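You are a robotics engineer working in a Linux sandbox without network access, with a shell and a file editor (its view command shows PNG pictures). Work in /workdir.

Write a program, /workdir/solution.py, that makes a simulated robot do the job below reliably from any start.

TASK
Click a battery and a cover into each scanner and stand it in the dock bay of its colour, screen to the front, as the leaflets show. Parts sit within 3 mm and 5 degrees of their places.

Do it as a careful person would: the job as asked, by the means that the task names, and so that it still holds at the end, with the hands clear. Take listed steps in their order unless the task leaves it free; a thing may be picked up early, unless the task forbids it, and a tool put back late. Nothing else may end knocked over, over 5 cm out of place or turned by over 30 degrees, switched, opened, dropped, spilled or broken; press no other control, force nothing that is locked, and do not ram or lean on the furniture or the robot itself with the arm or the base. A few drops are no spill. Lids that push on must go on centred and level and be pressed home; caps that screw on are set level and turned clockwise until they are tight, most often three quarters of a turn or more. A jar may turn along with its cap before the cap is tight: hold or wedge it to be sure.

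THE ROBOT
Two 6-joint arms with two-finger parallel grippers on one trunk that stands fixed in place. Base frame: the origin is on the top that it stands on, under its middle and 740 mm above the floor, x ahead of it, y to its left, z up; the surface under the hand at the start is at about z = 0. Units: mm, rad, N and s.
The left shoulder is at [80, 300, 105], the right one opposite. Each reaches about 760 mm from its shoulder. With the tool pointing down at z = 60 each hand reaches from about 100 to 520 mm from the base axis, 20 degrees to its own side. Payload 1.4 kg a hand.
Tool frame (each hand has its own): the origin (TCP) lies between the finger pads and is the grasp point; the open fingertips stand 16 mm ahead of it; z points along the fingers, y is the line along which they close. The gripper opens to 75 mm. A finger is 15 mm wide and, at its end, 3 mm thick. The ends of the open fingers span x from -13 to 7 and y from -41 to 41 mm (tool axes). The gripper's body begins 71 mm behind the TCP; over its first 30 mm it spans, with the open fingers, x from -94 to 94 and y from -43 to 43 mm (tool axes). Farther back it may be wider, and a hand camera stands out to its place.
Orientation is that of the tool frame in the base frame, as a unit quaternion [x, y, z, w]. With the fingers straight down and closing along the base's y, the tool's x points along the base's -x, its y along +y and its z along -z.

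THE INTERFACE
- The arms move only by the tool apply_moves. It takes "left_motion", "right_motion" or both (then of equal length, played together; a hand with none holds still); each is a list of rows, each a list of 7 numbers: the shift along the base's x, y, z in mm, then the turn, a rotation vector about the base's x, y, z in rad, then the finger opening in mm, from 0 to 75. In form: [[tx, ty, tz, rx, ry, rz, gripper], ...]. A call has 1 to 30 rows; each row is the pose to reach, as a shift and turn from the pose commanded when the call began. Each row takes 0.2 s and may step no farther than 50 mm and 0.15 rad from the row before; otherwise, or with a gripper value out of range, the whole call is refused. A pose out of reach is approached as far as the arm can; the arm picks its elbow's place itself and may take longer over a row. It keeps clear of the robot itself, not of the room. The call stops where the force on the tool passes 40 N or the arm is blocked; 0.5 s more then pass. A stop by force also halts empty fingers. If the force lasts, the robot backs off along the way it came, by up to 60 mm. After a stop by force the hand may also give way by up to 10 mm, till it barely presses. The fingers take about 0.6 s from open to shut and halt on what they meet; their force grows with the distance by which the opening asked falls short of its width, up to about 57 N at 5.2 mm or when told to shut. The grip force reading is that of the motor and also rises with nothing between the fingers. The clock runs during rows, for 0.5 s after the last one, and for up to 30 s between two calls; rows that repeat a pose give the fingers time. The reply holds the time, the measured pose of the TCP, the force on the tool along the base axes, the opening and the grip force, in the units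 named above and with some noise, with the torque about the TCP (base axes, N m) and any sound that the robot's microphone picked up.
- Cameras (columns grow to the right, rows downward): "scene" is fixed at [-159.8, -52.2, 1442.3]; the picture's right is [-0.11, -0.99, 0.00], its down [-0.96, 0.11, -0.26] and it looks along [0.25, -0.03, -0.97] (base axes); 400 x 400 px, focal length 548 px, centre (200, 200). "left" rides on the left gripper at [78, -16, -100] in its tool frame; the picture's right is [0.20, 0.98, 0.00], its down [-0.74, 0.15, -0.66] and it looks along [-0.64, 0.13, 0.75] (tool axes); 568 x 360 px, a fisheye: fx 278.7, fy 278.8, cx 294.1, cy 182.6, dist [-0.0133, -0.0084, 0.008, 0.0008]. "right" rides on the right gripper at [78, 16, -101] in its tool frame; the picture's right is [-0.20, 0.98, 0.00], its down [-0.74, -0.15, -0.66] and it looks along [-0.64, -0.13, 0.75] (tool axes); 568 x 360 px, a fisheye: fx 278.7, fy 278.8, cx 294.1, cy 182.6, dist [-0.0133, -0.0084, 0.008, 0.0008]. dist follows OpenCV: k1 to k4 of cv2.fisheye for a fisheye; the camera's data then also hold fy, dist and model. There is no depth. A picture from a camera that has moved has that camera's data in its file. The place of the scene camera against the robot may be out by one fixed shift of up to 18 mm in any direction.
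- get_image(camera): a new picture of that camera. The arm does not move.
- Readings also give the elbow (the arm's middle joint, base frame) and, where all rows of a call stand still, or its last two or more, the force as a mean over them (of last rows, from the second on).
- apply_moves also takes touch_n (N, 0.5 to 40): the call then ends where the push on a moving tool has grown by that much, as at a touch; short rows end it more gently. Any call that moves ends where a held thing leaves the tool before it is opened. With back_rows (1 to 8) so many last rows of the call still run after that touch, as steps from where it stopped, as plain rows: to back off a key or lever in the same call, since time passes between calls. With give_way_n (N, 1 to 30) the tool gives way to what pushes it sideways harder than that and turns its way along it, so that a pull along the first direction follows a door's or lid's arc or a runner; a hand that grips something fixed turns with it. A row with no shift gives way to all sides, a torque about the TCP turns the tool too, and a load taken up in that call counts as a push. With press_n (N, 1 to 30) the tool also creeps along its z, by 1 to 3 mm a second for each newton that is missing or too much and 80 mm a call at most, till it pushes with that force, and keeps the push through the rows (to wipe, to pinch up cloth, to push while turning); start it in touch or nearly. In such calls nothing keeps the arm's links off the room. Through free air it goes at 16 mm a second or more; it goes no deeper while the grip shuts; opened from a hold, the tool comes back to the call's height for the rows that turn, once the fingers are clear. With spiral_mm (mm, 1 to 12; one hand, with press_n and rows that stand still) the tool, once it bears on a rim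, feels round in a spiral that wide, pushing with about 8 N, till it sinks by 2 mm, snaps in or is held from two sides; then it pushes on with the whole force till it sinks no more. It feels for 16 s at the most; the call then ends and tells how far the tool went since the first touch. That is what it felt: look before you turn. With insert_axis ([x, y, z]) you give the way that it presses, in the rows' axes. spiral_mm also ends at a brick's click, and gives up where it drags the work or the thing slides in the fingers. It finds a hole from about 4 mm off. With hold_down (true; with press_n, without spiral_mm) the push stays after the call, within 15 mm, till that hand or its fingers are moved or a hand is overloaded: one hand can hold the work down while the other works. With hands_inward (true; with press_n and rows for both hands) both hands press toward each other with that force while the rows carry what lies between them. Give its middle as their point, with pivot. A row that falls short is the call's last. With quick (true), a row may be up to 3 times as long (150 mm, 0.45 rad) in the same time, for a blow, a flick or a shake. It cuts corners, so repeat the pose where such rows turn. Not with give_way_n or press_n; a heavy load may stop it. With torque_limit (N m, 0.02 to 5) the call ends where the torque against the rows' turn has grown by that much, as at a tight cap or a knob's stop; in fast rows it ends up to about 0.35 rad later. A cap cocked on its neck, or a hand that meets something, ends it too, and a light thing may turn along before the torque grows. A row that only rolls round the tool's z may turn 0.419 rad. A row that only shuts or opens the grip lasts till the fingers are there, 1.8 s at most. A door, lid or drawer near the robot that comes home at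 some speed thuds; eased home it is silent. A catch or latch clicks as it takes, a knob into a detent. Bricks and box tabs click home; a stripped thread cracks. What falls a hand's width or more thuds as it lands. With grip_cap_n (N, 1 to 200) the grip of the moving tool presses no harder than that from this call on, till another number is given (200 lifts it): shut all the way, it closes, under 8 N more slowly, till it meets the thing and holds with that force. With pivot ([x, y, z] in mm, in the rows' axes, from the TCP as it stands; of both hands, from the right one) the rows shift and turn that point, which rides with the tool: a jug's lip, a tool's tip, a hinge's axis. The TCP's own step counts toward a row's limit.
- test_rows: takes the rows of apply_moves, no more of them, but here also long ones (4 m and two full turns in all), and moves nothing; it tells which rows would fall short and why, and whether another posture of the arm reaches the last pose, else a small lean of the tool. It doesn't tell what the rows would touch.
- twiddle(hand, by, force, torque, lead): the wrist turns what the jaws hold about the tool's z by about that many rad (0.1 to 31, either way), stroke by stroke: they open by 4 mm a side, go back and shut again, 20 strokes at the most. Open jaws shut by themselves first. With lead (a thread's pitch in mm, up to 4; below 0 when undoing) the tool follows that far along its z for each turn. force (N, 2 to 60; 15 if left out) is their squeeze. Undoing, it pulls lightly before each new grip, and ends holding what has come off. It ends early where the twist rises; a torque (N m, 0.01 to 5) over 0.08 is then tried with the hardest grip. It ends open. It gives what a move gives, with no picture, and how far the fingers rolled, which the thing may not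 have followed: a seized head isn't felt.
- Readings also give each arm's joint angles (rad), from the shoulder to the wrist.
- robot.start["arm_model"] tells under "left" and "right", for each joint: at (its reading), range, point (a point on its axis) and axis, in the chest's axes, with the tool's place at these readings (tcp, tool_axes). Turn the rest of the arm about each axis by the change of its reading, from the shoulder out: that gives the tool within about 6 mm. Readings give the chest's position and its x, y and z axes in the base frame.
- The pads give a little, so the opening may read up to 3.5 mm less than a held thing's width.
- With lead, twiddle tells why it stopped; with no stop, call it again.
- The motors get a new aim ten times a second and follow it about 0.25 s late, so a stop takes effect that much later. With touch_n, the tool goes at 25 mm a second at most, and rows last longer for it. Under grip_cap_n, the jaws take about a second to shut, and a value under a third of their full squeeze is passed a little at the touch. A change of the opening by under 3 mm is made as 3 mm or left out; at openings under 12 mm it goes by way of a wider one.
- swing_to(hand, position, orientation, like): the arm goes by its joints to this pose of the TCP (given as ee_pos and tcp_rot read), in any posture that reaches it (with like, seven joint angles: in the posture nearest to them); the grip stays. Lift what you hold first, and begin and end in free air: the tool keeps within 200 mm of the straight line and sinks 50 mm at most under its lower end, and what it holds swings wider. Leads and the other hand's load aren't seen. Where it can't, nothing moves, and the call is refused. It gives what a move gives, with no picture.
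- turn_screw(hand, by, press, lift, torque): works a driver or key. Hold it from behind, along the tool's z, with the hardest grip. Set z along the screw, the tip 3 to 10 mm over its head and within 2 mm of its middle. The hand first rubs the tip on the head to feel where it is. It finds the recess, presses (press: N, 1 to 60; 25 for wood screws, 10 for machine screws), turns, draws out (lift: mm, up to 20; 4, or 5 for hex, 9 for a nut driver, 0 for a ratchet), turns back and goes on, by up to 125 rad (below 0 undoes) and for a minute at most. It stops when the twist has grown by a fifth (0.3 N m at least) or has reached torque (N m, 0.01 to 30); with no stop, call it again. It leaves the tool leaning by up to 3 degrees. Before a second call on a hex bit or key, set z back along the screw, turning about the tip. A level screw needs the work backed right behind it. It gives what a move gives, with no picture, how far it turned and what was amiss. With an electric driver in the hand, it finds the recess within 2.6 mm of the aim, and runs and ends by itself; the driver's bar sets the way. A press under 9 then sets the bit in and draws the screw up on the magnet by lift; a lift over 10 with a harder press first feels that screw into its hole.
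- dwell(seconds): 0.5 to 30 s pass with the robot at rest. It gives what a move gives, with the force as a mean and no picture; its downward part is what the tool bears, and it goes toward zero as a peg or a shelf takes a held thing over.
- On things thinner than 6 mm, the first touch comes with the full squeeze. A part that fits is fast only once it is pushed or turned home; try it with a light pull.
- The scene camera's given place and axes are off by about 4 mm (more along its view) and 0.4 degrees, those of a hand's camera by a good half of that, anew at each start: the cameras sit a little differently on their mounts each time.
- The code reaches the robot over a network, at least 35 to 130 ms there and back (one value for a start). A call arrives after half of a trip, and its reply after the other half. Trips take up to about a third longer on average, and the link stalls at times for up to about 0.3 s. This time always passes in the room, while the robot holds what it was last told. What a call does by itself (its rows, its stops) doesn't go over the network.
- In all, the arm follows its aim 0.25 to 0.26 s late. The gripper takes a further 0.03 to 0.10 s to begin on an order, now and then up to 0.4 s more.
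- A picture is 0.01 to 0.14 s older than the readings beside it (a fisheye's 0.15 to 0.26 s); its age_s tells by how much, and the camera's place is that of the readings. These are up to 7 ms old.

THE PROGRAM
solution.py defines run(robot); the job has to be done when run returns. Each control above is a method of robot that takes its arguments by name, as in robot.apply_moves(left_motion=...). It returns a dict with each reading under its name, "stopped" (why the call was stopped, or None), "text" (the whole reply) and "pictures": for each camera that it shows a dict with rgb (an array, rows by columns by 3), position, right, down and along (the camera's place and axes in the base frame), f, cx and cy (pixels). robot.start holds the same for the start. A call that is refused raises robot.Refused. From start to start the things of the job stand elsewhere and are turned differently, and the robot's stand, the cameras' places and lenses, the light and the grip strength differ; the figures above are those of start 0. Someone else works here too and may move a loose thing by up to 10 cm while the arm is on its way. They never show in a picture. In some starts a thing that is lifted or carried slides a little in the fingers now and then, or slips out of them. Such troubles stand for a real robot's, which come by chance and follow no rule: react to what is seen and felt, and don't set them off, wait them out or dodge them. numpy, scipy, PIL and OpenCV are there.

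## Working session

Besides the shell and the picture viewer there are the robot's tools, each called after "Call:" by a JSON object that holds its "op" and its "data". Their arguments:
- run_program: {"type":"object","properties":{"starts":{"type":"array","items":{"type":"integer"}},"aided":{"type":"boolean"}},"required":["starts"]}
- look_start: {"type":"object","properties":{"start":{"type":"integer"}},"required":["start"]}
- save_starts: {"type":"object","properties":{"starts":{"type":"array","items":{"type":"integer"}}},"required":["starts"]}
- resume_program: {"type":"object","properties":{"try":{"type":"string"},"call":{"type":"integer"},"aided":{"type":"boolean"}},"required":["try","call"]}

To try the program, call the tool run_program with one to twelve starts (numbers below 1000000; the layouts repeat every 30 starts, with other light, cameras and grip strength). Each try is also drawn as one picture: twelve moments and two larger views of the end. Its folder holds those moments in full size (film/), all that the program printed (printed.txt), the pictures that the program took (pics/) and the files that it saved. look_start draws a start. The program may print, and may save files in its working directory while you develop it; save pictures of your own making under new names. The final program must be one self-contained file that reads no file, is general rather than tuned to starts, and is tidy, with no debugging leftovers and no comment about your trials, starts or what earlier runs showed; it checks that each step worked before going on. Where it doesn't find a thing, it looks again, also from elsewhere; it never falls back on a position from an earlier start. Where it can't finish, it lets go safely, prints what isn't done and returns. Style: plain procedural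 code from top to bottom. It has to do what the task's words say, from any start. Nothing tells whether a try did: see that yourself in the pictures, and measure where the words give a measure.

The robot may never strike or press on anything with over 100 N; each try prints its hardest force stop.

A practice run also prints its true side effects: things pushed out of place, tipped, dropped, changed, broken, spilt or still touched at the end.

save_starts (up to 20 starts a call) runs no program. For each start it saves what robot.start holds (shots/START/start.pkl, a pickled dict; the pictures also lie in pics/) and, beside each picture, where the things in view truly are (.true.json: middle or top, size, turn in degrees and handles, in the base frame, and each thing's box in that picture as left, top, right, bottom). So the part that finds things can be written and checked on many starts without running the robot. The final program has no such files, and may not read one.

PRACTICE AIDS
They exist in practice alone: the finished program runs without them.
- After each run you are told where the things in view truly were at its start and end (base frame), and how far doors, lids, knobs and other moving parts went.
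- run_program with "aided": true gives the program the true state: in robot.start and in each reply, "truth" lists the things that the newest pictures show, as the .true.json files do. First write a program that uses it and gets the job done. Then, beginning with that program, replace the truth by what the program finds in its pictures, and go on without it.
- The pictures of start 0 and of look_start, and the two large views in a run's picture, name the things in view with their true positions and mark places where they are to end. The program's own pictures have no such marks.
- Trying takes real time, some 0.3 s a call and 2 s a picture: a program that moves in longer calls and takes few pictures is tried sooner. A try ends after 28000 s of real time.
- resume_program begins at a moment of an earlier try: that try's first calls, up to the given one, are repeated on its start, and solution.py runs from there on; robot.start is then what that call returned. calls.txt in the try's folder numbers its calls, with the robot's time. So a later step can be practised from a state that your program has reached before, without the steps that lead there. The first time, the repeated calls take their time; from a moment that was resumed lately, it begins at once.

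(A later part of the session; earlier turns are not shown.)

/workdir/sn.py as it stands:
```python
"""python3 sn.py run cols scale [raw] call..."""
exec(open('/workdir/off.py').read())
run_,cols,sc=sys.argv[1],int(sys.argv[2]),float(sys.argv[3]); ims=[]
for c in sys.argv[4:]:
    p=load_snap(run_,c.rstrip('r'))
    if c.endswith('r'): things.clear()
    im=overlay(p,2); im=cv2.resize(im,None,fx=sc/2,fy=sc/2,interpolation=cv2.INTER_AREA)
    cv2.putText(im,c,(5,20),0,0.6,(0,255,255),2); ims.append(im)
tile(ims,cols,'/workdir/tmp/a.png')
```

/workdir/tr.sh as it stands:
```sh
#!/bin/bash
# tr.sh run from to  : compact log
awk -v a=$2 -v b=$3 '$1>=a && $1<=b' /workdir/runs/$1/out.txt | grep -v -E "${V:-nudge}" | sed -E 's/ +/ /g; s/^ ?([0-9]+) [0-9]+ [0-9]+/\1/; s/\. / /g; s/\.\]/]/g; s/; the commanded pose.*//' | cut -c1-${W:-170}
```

```bash
cd /workdir && grep -n TROUBLE runs/020_start51/out.txt | head -4 | sed -E 's/ +/ /g'; n=$(grep -m1 TROUBLE runs/020_start51/out.txt | awk '{print $1}'); V='nudge|hold' W=260 ./tr.sh 020_start51 $((n-14)) $((n+32))
```

```text
337: 423 471 615 TROUBLE the move was stopped: the pose is out of reach
495: 603 675 842 TROUBLE the cover cannot be taken as planned
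512: 622 695 859 TROUBLE the cover is not where it was
557: 746 872 1033 TROUBLE no cover is to be seen
409 let_go left 46
411 fetch cover greenscanner[247 96]
411 pick_up right cover[ 156 -398] way0.0
411 travel right [ 156 -396 60] [.]
415 survey right 8 -> 8 C
415 servo right cover[ 155 -398] fn 3
416 look cover[ 155 -398] q1.00 s1.00 change [-0.04 0.04 0.14 0.05 0.02 0.08] 
420 look cover[ 155 -398] q1.00 s1.00 change [0.31 1.03 0.58 0.18 0.03 0.07] 
423 SOUND right hand out of reach, approached as far as the arm can: row 3 (row 3: the arm would meet the robot's body; short by 4.0 mm and 0.0 rad)
423 TROUBLE the move was stopped: the pose is out of reach
423 truth s(465,69,87 90/94) s(465,-19,87 90/94) s(247,95,14 -104/0) s(301,-115,14 -94/0) b(470,-19,87 90/94) c(235,-297,7 -95/0) b(470,69,87 90/94) c(155,-396,7 150/0) b(415,153,9 -53/0) c(476,69,86 90/94) b(247,95,19 -104/0) c(476,-19,86 90/94)
423 recover
426 fetch cover greenscanner[247 96]
426 pick_up right cover[ 236 -297] way0.2
426 travel right [ 234 -297 60] [.]
431 survey right 8 -> 8 bCC
431 servo right cover[ 236 -297] fn 3
432 look cover[ 236 -297] q1.00 s1.00 change [ 0.1 0.01 0.08 -0 0.01 0.04] 
434 servo right cover[ 236 -297] fn 1.5
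435 look cover[ 236 -297] q0.95 s1.00 change [-0.73 0.02 -0.2 0.04 0.12 0.1 ] 
437 look cover[ 235 -297] q0.98 s1.00 change [0.21 0.53 0.01 0.08 0.01 0.06] 
437 close_on right cover[ 235 -297] 52
440 fit_part right cover[ 236 -296] greenscanner[247 96]
440 travel left [255 315 165]
442 travel right [248 96 65] [.]
445 servo right greenscanner[247 96] fn 3
446 look greenscanner[246 96] q0.99 s0.22 change [-1.85 -1.36 3.01 0.04 0.51 0.08] REL [ 2.6 -2.2 24.8 -0.7 -0.4 0.7] F [ 0 -0.7 1.4]
448 look greenscanner[246 95] q1.00 s0.22 change [ 0.99 0.03 0.67 0.04 -0.01 -0.14] REL [ 0.5 0.1 25.1 -0.1 -0.1 0.4] F [-0.6 -2.7 0 ]
450 servo right greenscanner[246 95] fn 0.7
451 look greenscanner[246 96] q0.98 s0.24 change [-1.6 -1.23 1.76 -0.17 0.35 0.17] REL [-0.1 1.2 6.6 0.1 -0.4 -0.2] F [ 0.2 -0.7 1.6]
454 look greenscanner[246 95] q0.95 s0.24 change [ 0.31 0.09 0.44 -0.05 0.03 0.02] REL [-0.6 0.1 6.5 -0 -0.3 -0.3] F [-1.1 -3 -1.2]
```

```bash
cd /workdir && V='nudge|hold' W=300 ./tr.sh 020_start51 590 626; V='nudge|hold|truth' ./tr.sh 020_start48 699 716; python3 sn.py 020_start48 2 1.4 178 176; cat runs/020_start51/calls.txt | sed -n 600,622p | cut -c1-150
```

```text
590 look bluescanner[260 6] q1.00 s0.55 change [-0.26 0.12 -0.16 0.02 0.04 -0 ] REL [-0.2 -0.1 4.1 0.1 -0.2 -0.6] F [ 1.1 -0.7 10.2]
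591 SOUND heard: snap
592 let_go left 46
594 fetch cover bluescanner[260 6]
594 pick_up right cover[ 156 -398] way1.0
594 travel right [ 156 -399 61] [.]
598 survey right 6 -> 6 C
598 servo right cover[ 156 -398] fn 3
599 look cover[ 156 -398] q0.97 s1.00 change [ 0.02 0.04 0.17 -0 0 0.07] 
602 look cover[ 156 -398] q0.98 s1.00 change [ 0.11 -0.14 0.13 -0.03 -0.02 -0.19] 
603 REFUSED row 4 (row 4: the arm would meet the robot's body; short by 11.0 mm and 0.0 rad; no clear posture reaches the last pose from here; it does with the to
603 TROUBLE the cover cannot be taken as planned
603 truth s(465,69,87 90/94) s(465,-19,87 90/94) s(459,-106,87 90/90) s(260,6,14 -89/0) b(470,-19,87 90/94) c(471,-106,87 -90/90) b(470,69,87 90/94) c(155,-396,7 150/0) b(260,6,19 -90/0) c(476,69,86 90/94) b(464,-106,87 90/90) c(476,-19,86 90/94)
603 recover
605 fetch cover bluescanner[260 6]
605 pick_up right cover[ 156 -398] way2.7
605 travel right [ 156 -397 61] [.]
610 survey right 6 -> 6 C
610 servo right cover[ 156 -399] fn 3
611 look cover[ 156 -399] q1.00 s1.00 change [-0.03 0.07 0.08 0.02 0 0.08] 
613 look cover[ 156 -399] q1.00 s1.00 change [-1.47 -0.15 0.41 -0.01 0.2 0.02] 
616 look cover[ 156 -399] q1.00 s1.00 change [ 1.28 0.78 0 0.11 -0.17 -0.11] 
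618 servo right cover[ 156 -399] fn 1.5
619 look cover[ 156 -399] q0.25 s1.00 change [ 0 0 -0 0 0 0] 
621 look cover[ 156 -399] q0.24 s1.00 change [ 0 0 0 0 0 -0] 
622 survey right 6 -> 5 
622 TROUBLE the cover is not where it was
622 truth s(465,69,87 90/94) s(465,-19,87 90/94) s(459,-106,87 90/90) s(260,6,14 -89/0) b(470,-19,87 90/94) c(471,-106,87 -90/90) b(470,69,87 90/94) c(175,-407,26 -30/90) b(260,6,19 -90/0) c(476,69,86 90/94) b(464,-106,87 90/90) c(476,-19,86 90/94)
622 recover
625 search fn [ 156 -399 0]
699 fetch cover bluescanner[260 0]
699 pick_up right cover[ 160 -365] way1.2
699 travel right [ 161 -364 61] [.]
703 survey right 6 -> 6 C
703 servo right cover[ 160 -365] fn 3
704 look cover[ 160 -365] q1.00 s1.00 change [ 0 0.01 -0.01 0.01 0 0.07] 
706 look cover[ 159 -365] q1.00 s1.00 change [-0.39 1.05 0.31 0.12 0.05 -0.05] 
707 REFUSED row 3, 4 (row 3: the arm would meet the robot's body; short by 10.0 mm and 0.0 rad; no clear posture reaches the last pose from here; it does with the
707 TROUBLE the cover cannot be taken as planned
707 recover
709 fetch cover bluescanner[260 0]
709 pick_up right cover[ 159 -365] way0.2
709 travel right [ 158 -365 60] [.]
713 survey right 6 -> 6 bC
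713 servo right cover[ 160 -364] fn 3
714 look cover[ 160 -364] q1.00 s1.00 change [-0.05 -0.1 0.08 0 0.01 -0 ] 
715 REFUSED row 4 (row 4: the arm would meet the robot's body; short by 11.0 mm and 0.0 rad; no clear posture reaches the last pose from here; it does with the to
715 TROUBLE the cover cannot be taken as planned
715 recover
600 674.0 s apply_moves
601 675.0 s apply_moves
602 675.0 s get_image
603 675.1 s test_rows
604 676.1 s apply_moves
605 677.1 s apply_moves
606 677.4 s test_rows
607 681.1 s apply_moves
608 685.3 s apply_moves
609 686.9 s apply_moves
610 686.9 s get_image
611 687.5 s get_image
612 688.6 s apply_moves
613 688.7 s get_image
614 689.7 s apply_moves
615 690.7 s apply_moves
616 690.7 s get_image
617 690.8 s test_rows
618 692.4 s apply_moves
619 692.4 s get_image
620 693.5 s dwell
621 693.6 s get_image
622 694.7 s dwellTraceback (most recent call last):
  File "/workdir/sn.py", line 5, in <module>
    p=load_snap(run_,c.rstrip('r'))
  File "<string>", line 38, in load_snap
FileNotFoundError: [Errno 2] No such file or directory: '/workdir/runs/020_start48/snap/176.pkl'
```

View /workdir/tmp/a.png

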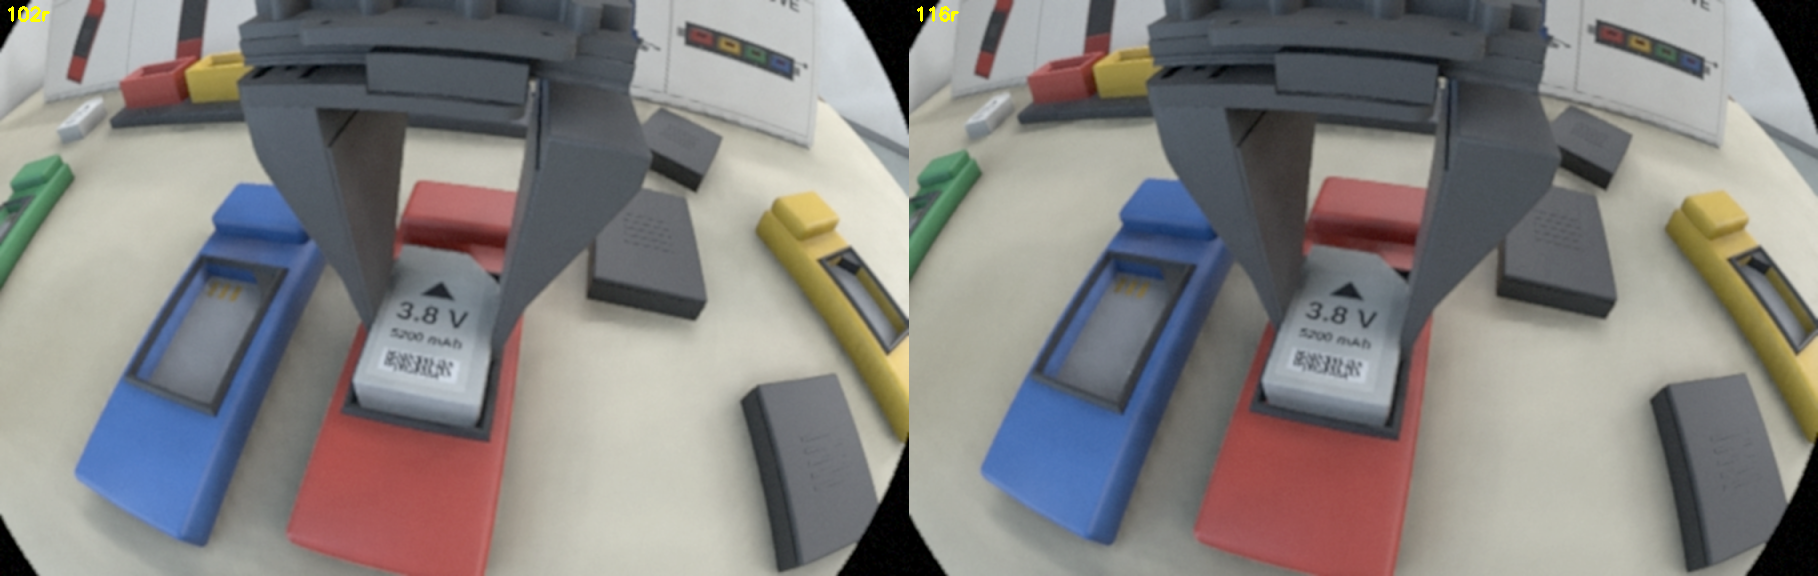

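```bash
cd /workdir && for s in 54 55; do n=$(grep -m1 TROUBLE runs/020_start$s/out.txt | awk '{print $1}'); V='nudge|hold' W=150 ./tr.sh 020_start$s $((n-24)) $((n)); echo; done; V='nudge|hold|truth|servo|survey|look|REFUSED' ./tr.sh 020_start53 200 266 | head -40
```

```text
259 servo right yellowscanner[ 241 -143] fn 3
260 look yellowscanner[ 242 -142] q1.00 s0.34 change [-1.53 0.93 0.34 -0.02 0.14 0.14] REL [ 0.1 1.7 25.5 0.2 0.5 0.1] F [ 0.4 -1.4 1.6]
261 servo right yellowscanner[ 242 -142] fn 0.7
262 look yellowscanner[ 242 -142] q0.99 s0.29 change [ 0.1 -0.03 -0.34 -0.17 -0.04 -0.17] REL [0.2 0.5 6.2 0.1 0.2 0.3] F [-0.8 1 0.8]
264 look yellowscanner[ 242 -142] q0.97 s0.31 change [-0.05 -1.62 -0.12 -0.26 -0.03 -0.05] REL [ 0.1 -0 1.1 -0.3 -0.1 0.5] F [-0.2 0.6 5.5]
266 look yellowscanner[ 242 -142] q0.98 s0.31 change [ 0.46 -0.17 -0.04 -0.09 -0.04 0.03] REL [ 0.2 -0.2 0.9 -0.3 -0.3 0.2] F [-0.9 0 9.4]
268 look yellowscanner[ 243 -142] q0.98 s0.31 change [ 0.29 0.08 -0.24 -0.04 -0.04 0.01] REL [ 0.1 -0.2 0.7 -0.2 -0.4 0.1] F [-1.4 -0.6 12.3]
270 look yellowscanner[ 243 -142] q0.98 s0.31 change [ 0.28 -0.52 -1.15 -0.19 -0.1 0.03] REL [ 0.1 -0.3 0.2 0.1 -0.3 0.1] F [-0.8 -1.5 18.1]
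272 look yellowscanner[ 243 -142] q0.90 s0.35 change [-0.19 0.34 0.29 0.08 0.05 -0.05] REL [-0 0.2 -0.1 -0.3 -0.2 0.1] F [-1.4 -0.7 20.3]
274 look yellowscanner[ 243 -142] q0.89 s0.35 change [-0.08 0.15 -0.38 -0.03 -0.01 -0.01] REL [-0 0.1 -0.2 -0.3 -0.2 0.1] F [-1.9 0.7 23.6]
276 look yellowscanner[ 243 -142] q0.90 s0.35 change [ 0.56 -0.91 -1.81 -0.35 -0.18 -0.01] REL [-0 -0.2 -0.4 0 -0.1 0.1] F [-1 -0.7 25.9]
278 look yellowscanner[ 243 -142] q0.90 s0.35 change [ 0.57 -0.96 -1.14 -0.26 -0.14 -0.02] REL [-0 -0.2 -0.3 -0 -0.1 0.1] F [-2.9 -1.3 29.8]
280 look yellowscanner[ 243 -142] q0.54 s0.30 change [ 0 0 -0 0 0 -0] REL [ 0.2 -0.1 2.6 -0.6 -0.3 0.1] F [-0.9 -0.2 6.6]
282 look yellowscanner[ 243 -142] q0.57 s0.30 change [ 0 -0 -0 -0 0 -0] REL [ 0.2 -0.1 2.6 -0.7 -0.3 0.1] F [-0.9 -0.2 6.6]
283 survey right 10 -> 10 bC
283 TROUBLE the scanner is not where it was
283 truth s(460,119,87 90/90) s(240,-142,14 -84/0) s(291,147,14 -69/0) s(262,-54,14 -95/0) b(182,241,9 -90/0) c(207,-225,7 -95/0) b(465,119,87 90/90) 
283 recover

115 look redscanner[ 254 -115] q1.00 s0.28 change [-0.64 -0.46 0.48 -0.1 0.11 -0.09] REL [ 0.1 0.3 6.1 0.2 -0.1 0.1] F [1.1 0.8 0.2]
117 look redscanner[ 255 -115] q1.00 s0.30 change [ 0.06 -0.36 -0.08 -0.12 -0.02 -0.04] REL [ 0.4 0.5 1.4 0.2 -0.4 0.1] F [ 0.4 -0.7 5.3]
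119 look redscanner[ 255 -115] q1.00 s0.30 change [-0.11 -0.23 -0.17 -0.11 -0 0.02] REL [ 0.5 0.5 1.2 0.2 -0.4 0.1] F [-0.2 -0.8 9.4]
121 look redscanner[ 255 -115] q1.00 s0.31 change [ 0.04 0.21 -0.16 -0.03 -0.01 0.02] REL [ 0.4 0.5 0.9 0.1 -0.3 0.1] F [-0.1 -0.7 12.2]
123 look redscanner[ 255 -115] q0.93 s0.35 change [-0.29 -0.38 0.27 -0.07 0.05 0.06] REL [ 0.2 0.3 0.2 -0.3 -0.2 0.1] F [ 0.1 -0.9 16.8]
125 look redscanner[ 255 -115] q0.92 s0.34 change [ 0.23 -0.3 -0.3 -0.09 -0.06 0.02] REL [ 0.2 0.3 0.2 -0.3 -0.2 0.1] F [-2.9 -1.9 19.8]
127 look redscanner[ 255 -115] q0.93 s0.34 change [ 0.69 -0.41 -1.81 -0.2 -0.26 0.01] REL [ 0.1 -0.1 -0.2 -0 -0.1 -0 ] F [-1.6 -2 23.1]
129 look redscanner[ 255 -115] q0.93 s0.34 change [ 0.53 -0.53 -1.65 -0.22 -0.24 0.01] REL [ 0.1 -0.1 -0.2 -0.1 -0.1 -0 ] F [-2.1 -2.5 26 ]
131 look redscanner[ 255 -115] q0.93 s0.34 change [ 1.38 -1.34 -1.54 -0.28 -0.3 0.02] REL [ 0.1 -0.1 -0.2 -0.1 -0.1 -0 ] F [-1.5 -3.1 28.2]
133 look redscanner[ 255 -115] q0.38 s0.29 change [ 0 0 0 0 -0 -0] REL [ 1.8 -0.9 3.8 -0.7 -0.7 -0 ] F [-1.1 -0.9 7.4]
135 look redscanner[ 255 -115] q0.34 s0.28 change [ 0 0 0 -0 -0 -0] REL [ 1.8 -0.9 3.8 -0.7 -0.7 -0 ] F [-1.1 -0.9 7.4]
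136 survey right 12 -> 12 gybC
136 TROUBLE the scanner is not where it was
136 truth s(254,-115,14 -100/0) s(262,-309,14 -94/0) s(267,-9,14 -96/0) s(272,-214,14 -95/0) b(245,74,9 -76/0) c(256,-401,7 2/0) b(120,120,9 -101/0) c
136 recover

215 SOUND heard: snap
216 let_go left 46
218 fetch cover yellowscanner[ 288 -130]
218 pick_up right cover[ 224 -222] way0.2
218 travel right [ 222 -222 60] [.]
218 TROUBLE no clear way for the right hand
218 recover
220 fetch cover yellowscanner[ 288 -130]
220 pick_up right cover[ 224 -222] way1.2
220 travel right [ 220 -222 61] [.]
220 TROUBLE no clear way for the right hand
220 recover
222 fetch cover yellowscanner[ 288 -130]
222 pick_up right cover[ 224 -222] way1.2
222 travel right [ 225 -222 61] [.]
222 TROUBLE no clear way for the right hand
222 recover
224 fetch cover yellowscanner[ 288 -130]
224 move cover[ 443 -222] arr arr
224 pick_up right cover[ 443 -222] way1.9
224 travel right [ 419 -225 61] [.]
234 close_on right cover[ 442 -223] 52
237 put_down right [ 320 -240 0]
237 travel right [ 329 -262 56] [.]
242 let_go right 66
246 fetch cover yellowscanner[ 288 -129]
246 pick_up right cover[ 319 -241] way0.0
246 travel right [ 318 -240 60] [.]
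246 TROUBLE no clear way for the right hand
246 recover
248 fetch cover yellowscanner[ 288 -129]
248 pick_up right cover[ 319 -241] way0.2
248 travel right [ 319 -242 60] [.]
250 TROUBLE no clear way for the right hand
250 recover
252 fetch cover yellowscanner[ 288 -129]
252 pick_up right cover[ 319 -241] way1.0
252 travel right [ 317 -237 61] [.]
252 TROUBLE no clear way for the right hand
252 recover
```

```bash
cd /workdir && for s in 56 50 46; do echo == $s; grep -B5 -A1 -E 'TROUBLE' runs/020_start$s/out.txt | grep -v -E 'nudge|^--' | awk '/not to be seen|is to be seen/{n++} n<1' | sed -E 's/ +/ /g; s/^ ?([0-9]+) [0-9]+ [0-9]+/\1/; s/\. / /g; s/\.\]/]/g; s/; the commanded pose.*//' | cut -c1-230 | head -30; done
```

```text
== 56
398 travel left [255 315 165]
401 travel right [257 18 66] [.]
403 servo right greenscanner[258 18] fn 3
404 hold q0.55 s0.55 gap 51.6 change [0 0 0 0 0 0]
404 look greenscanner[258 18] q0.55 s0.55 change [ 0 0 -0 0 0 0] REL [-1.4 -0.7 27.3 -0.8 0.5 0.4] F [ 0.7 -0.1 1.6]
404 TROUBLE the cover is not seen in the fingers
404 truth s(465,119,87 90/94) s(460,32,87 91/90) s(257,17,14 -90/0) s(266,-85,14 -97/0) b(470,119,87 90/94) c(255,-251,7 -91/0) b(257,17,20 -91/1) c(258,16,51 -90/1) b(425,233,9 107/0) c(476,119,86 90/94) b(465,32,87 91/90) c(471,
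433 close_on left greenscanner[258 17] 56
436 hold q0.98 s0.74 gap 55.5 change [-0.03 0.04 0.38 0.17 -0.06 0.52]
436 hand_over left greenscanner[257 17] [25 -0 32]
436 travel left [235 25 135] [.]
439 STOP stopped in row 8 (left hand): the held thing left the tool
439 TROUBLE the move was stopped: the scanner slipped out of the fingers
439 truth s(465,119,87 90/94) s(460,32,87 91/90) s(246,13,14 -103/0) s(266,-85,14 -97/0) b(470,119,87 90/94) c(255,-251,7 -91/0) b(246,13,19 -104/0) c(246,13,25 -103/0) b(425,233,9 107/0) c(476,119,86 90/94) b(465,32,87 91/90) c(4
514 close_on left battery[427 233] 56
517 hold q0.72 s0.79 gap 55.1 change [ 0.06 -0.17 0.17 -0.05 -0.27 0.09]
517 put_down left [290 210 0]
517 travel left [290 210 65] [.]
519 STOP stopped in row 19 (left hand): the held thing left the tool
519 TROUBLE the move was stopped: the battery slipped out of the fingers
519 truth s(465,119,87 90/94) s(460,32,87 91/90) s(460,-56,87 88/90) s(266,-85,14 -97/0) b(470,119,87 90/94) c(255,-251,7 -91/0) b(465,-56,87 88/90) c(471,-57,87 88/90) b(335,195,9 -14/0) c(476,119,86 90/94) b(465,32,87 91/90) c(4
572 look bluescanner[266 -83] q0.99 s0.48 change [-0.73 0.06 0.44 -0.01 -0 0.01] REL [ 0.7 -0.1 12.9 -0.9 0.3 0.2] F [ 0.1 0 -1 ]
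579 hold q0.94 s0.76 gap 34.9 change [-0.02 -0 -0.04 0.06 -0 -0 ]
579 look bluescanner[266 -83] q1.00 s0.48 change [-0.12 0.07 1.22 0.06 -0.12 0.04] REL [ 0 -0.6 9.2 -0.9 -0 -0.5] F [ 1.3 -3.2 -0.7]
585 TROUBLE the left hand does not get to its place
585 truth s(465,119,87 90/94) s(460,32,87 91/90) s(460,-56,87 88/90) s(266,-82,14 -95/0) b(470,119,87 90/94) c(255,-251,7 -91/0) b(465,-56,87 88/90) c(471,-57,87 88/90) b(266,-84,25 -93/20) c(476,119,86 90/94) b(465,32,87 91/90) c
696 survey left 6 -> 6 
699 survey right 6 -> 6 DC
702 survey left 6 -> 6 D
705 survey left 6 -> 6 
== 50
469 hold q1.00 s0.81 gap 55.7 change [ 0.07 -0.27 0.55 -0.85 -0.16 -0 ]
469 stand_in_dock right greenscanner[228 4]
469 travel left [255 315 165]
471 travel right [ 404 -157 171] [.]
473 STOP stopped in row 9 (right hand): the held thing left the tool
473 TROUBLE the move was stopped: the scanner slipped out of the fingers
473 truth s(460,19,87 92/90) s(464,-69,87 90/94) s(252,-79,23 154/7) s(251,-181,14 -74/0) b(251,-78,28 154/7) c(476,-69,86 90/94) b(469,-69,87 90/94) c(251,-78,34 154/7) b(465,19,87 92/90) c(471,19,87 92/90) b(448,225,9 -115/0) c(
515 survey left 7 -> 7 D
515 servo left greenscanner[253 -69] fn 3
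516 look greenscanner[253 -69] q0.13 s1.00 change [ 0 0 -0 0 0 0] 
518 look greenscanner[253 -69] q0.15 s1.00 change [ 0 0 0 -0 0 -0] 
519 survey left 7 -> 7 D
519 TROUBLE the scanner is not where it was
519 truth s(460,19,87 92/90) s(464,-69,87 90/94) s(252,-79,23 154/7) s(251,-181,14 -74/0) b(251,-78,28 154/7) c(476,-69,86 90/94) b(469,-69,87 90/94) c(251,-78,34 154/7) b(465,19,87 92/90) c(471,19,87 92/90) b(448,225,9 -115/0) c(
654 survey left 7 -> 7 D
654 servo left greenscanner[252 -71] fn 3
655 look greenscanner[252 -71] q0.16 s1.00 change [ 0 0 0 0 0 -0] 
657 look greenscanner[252 -71] q0.18 s1.00 change [ 0 -0 -0 0 0 0] 
658 survey left 7 -> 7 D
658 TROUBLE the scanner is not where it was
658 truth s(460,19,87 92/90) s(464,-69,87 90/94) s(252,-79,23 154/7) s(251,-181,14 -74/0) b(251,-78,28 154/7) c(476,-69,86 90/94) b(469,-69,87 90/94) c(251,-78,34 154/7) b(465,19,87 92/90) c(471,19,87 92/90) b(448,225,9 -115/0) c(
729 survey left 7 -> 7 D
729 servo left greenscanner[250 -75] fn 3
730 look greenscanner[250 -75] q0.10 s1.00 change [ 0 0 0 -0 -0 0] 
732 look greenscanner[250 -75] q0.16 s1.00 change [ 0 0 0 0 0 -0] 
733 survey left 7 -> 7 D
733 TROUBLE the scanner is not where it was
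733 truth s(460,19,87 92/90) s(464,-69,87 90/94) s(252,-79,23 154/7) s(251,-181,14 -74/0) b(251,-78,28 154/7) c(476,-69,86 90/94) b(469,-69,87 90/94) c(251,-78,34 154/7) b(465,19,87 92/90) c(471,19,87 92/90) b(448,225,9 -115/0) c(
765 survey left 7 -> 7 D
765 servo left greenscanner[252 -77] fn 3
== 46
160 servo right cover[ 139 -438] fn 3
161 look cover[ 139 -438] q0.99 s1.00 change [ 0.01 0.07 0.01 0.03 0.01 -0.03] 
164 look cover[ 138 -439] q1.00 s1.00 change [-0.62 1.72 0.11 0.2 0.1 -0.05] 
165 REFUSED row 3, 4 (row 3: the arm would meet the robot's body; short by 5.0 mm and 0.0 rad; no clear posture reaches the last pose from here; it does with the 
165 TROUBLE the cover cannot be taken as planned
165 truth s(231,0,14 -90/0) s(276,-314,14 -83/0) s(260,179,14 -102/0) s(253,-221,14 -86/0) b(217,106,9 -83/0) c(258,-401,7 -88/0) b(362,267,9 -90/0) c(139,-438,7 -69/0) b(231,0,19 -89/0) c(369,-405,7 -95/0) b(426,103,9 -82/0) c(38
234 hold q0.99 s0.80 gap 55.7 change [-0.19 -0.1 0.47 -0.46 -0.06 -0.23]
234 stand_in_dock right redscanner[234 6]
234 travel left [255 315 165]
236 travel right [400 -32 172] [.]
238 STOP stopped in row 11 (right hand): the held thing left the tool
238 TROUBLE the move was stopped: the scanner slipped out of the fingers
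238 truth s(377,45,19 93/179) s(276,-314,14 -83/0) s(260,179,14 -102/0) s(253,-221,14 -86/0) b(217,106,9 -83/0) c(258,-401,7 -88/0) b(362,267,9 -90/0) c(139,-438,7 -69/0) b(377,45,13 92/179) c(377,45,8 93/179) b(426,103,9 -82/0) c
557 put_down right [230 20 0]
557 travel right [218 13 54] [.]
560 hold q1.00 s0.79 gap 55.5 change [ 0.01 0.02 0.05 0.4 -0.01 -0.05]
560 stands False q0.00 s0.00 [ 0 0 -0 0 0 -0] [ 455.73 -162.5 ]
560 survey right 11 -> 11 DgB
563 TROUBLE something lies under the scanner
563 truth s(372,45,29 92/159) s(228,19,25 -60/7) s(260,179,14 -102/0) s(253,-221,14 -86/0) b(217,106,9 -83/0) c(258,-401,7 -88/0) b(362,267,9 -90/0) c(139,-438,7 -69/0) b(374,45,24 91/160) c(375,45,19 92/160) b(426,103,9 -82/0) c(
584 look yellowscanner[200 -29] q1.00 s0.90 change [-0.02 0.11 0.03 0.05 -0.01 0.08] 
586 servo left yellowscanner[200 -29] fn 1.5
587 look yellowscanner[201 -29] q0.98 s0.97 change [ 1.06 0.7 0.07 0.14 -0.1 0.2 ] 
587 close_on left yellowscanner[201 -29] 56
589 STOP stopped in row 5 (left hand): the held thing left the tool
589 TROUBLE the move was stopped: the scanner slipped out of the fingers
589 truth s(381,46,19 92/179) s(210,-33,14 -24/0) s(260,179,14 -102/0) s(253,-221,14 -86/0) b(217,106,9 -83/0) c(258,-401,7 -88/0) b(362,267,9 -90/0) c(139,-438,7 -69/0) b(381,46,13 91/179) c(381,46,8 92/179) b(426,103,9 -82/0) c(
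972 look battery[426 103] q0.96 s1.00 change [-0.14 -0.04 0.1 0.01 0.01 0 ] 
974 look battery[426 103] q0.96 s1.00 change [ 0.23 -0.22 0.09 -0.02 -0.02 -0.01] 
976 servo left battery[426 103] fn 1.5
```

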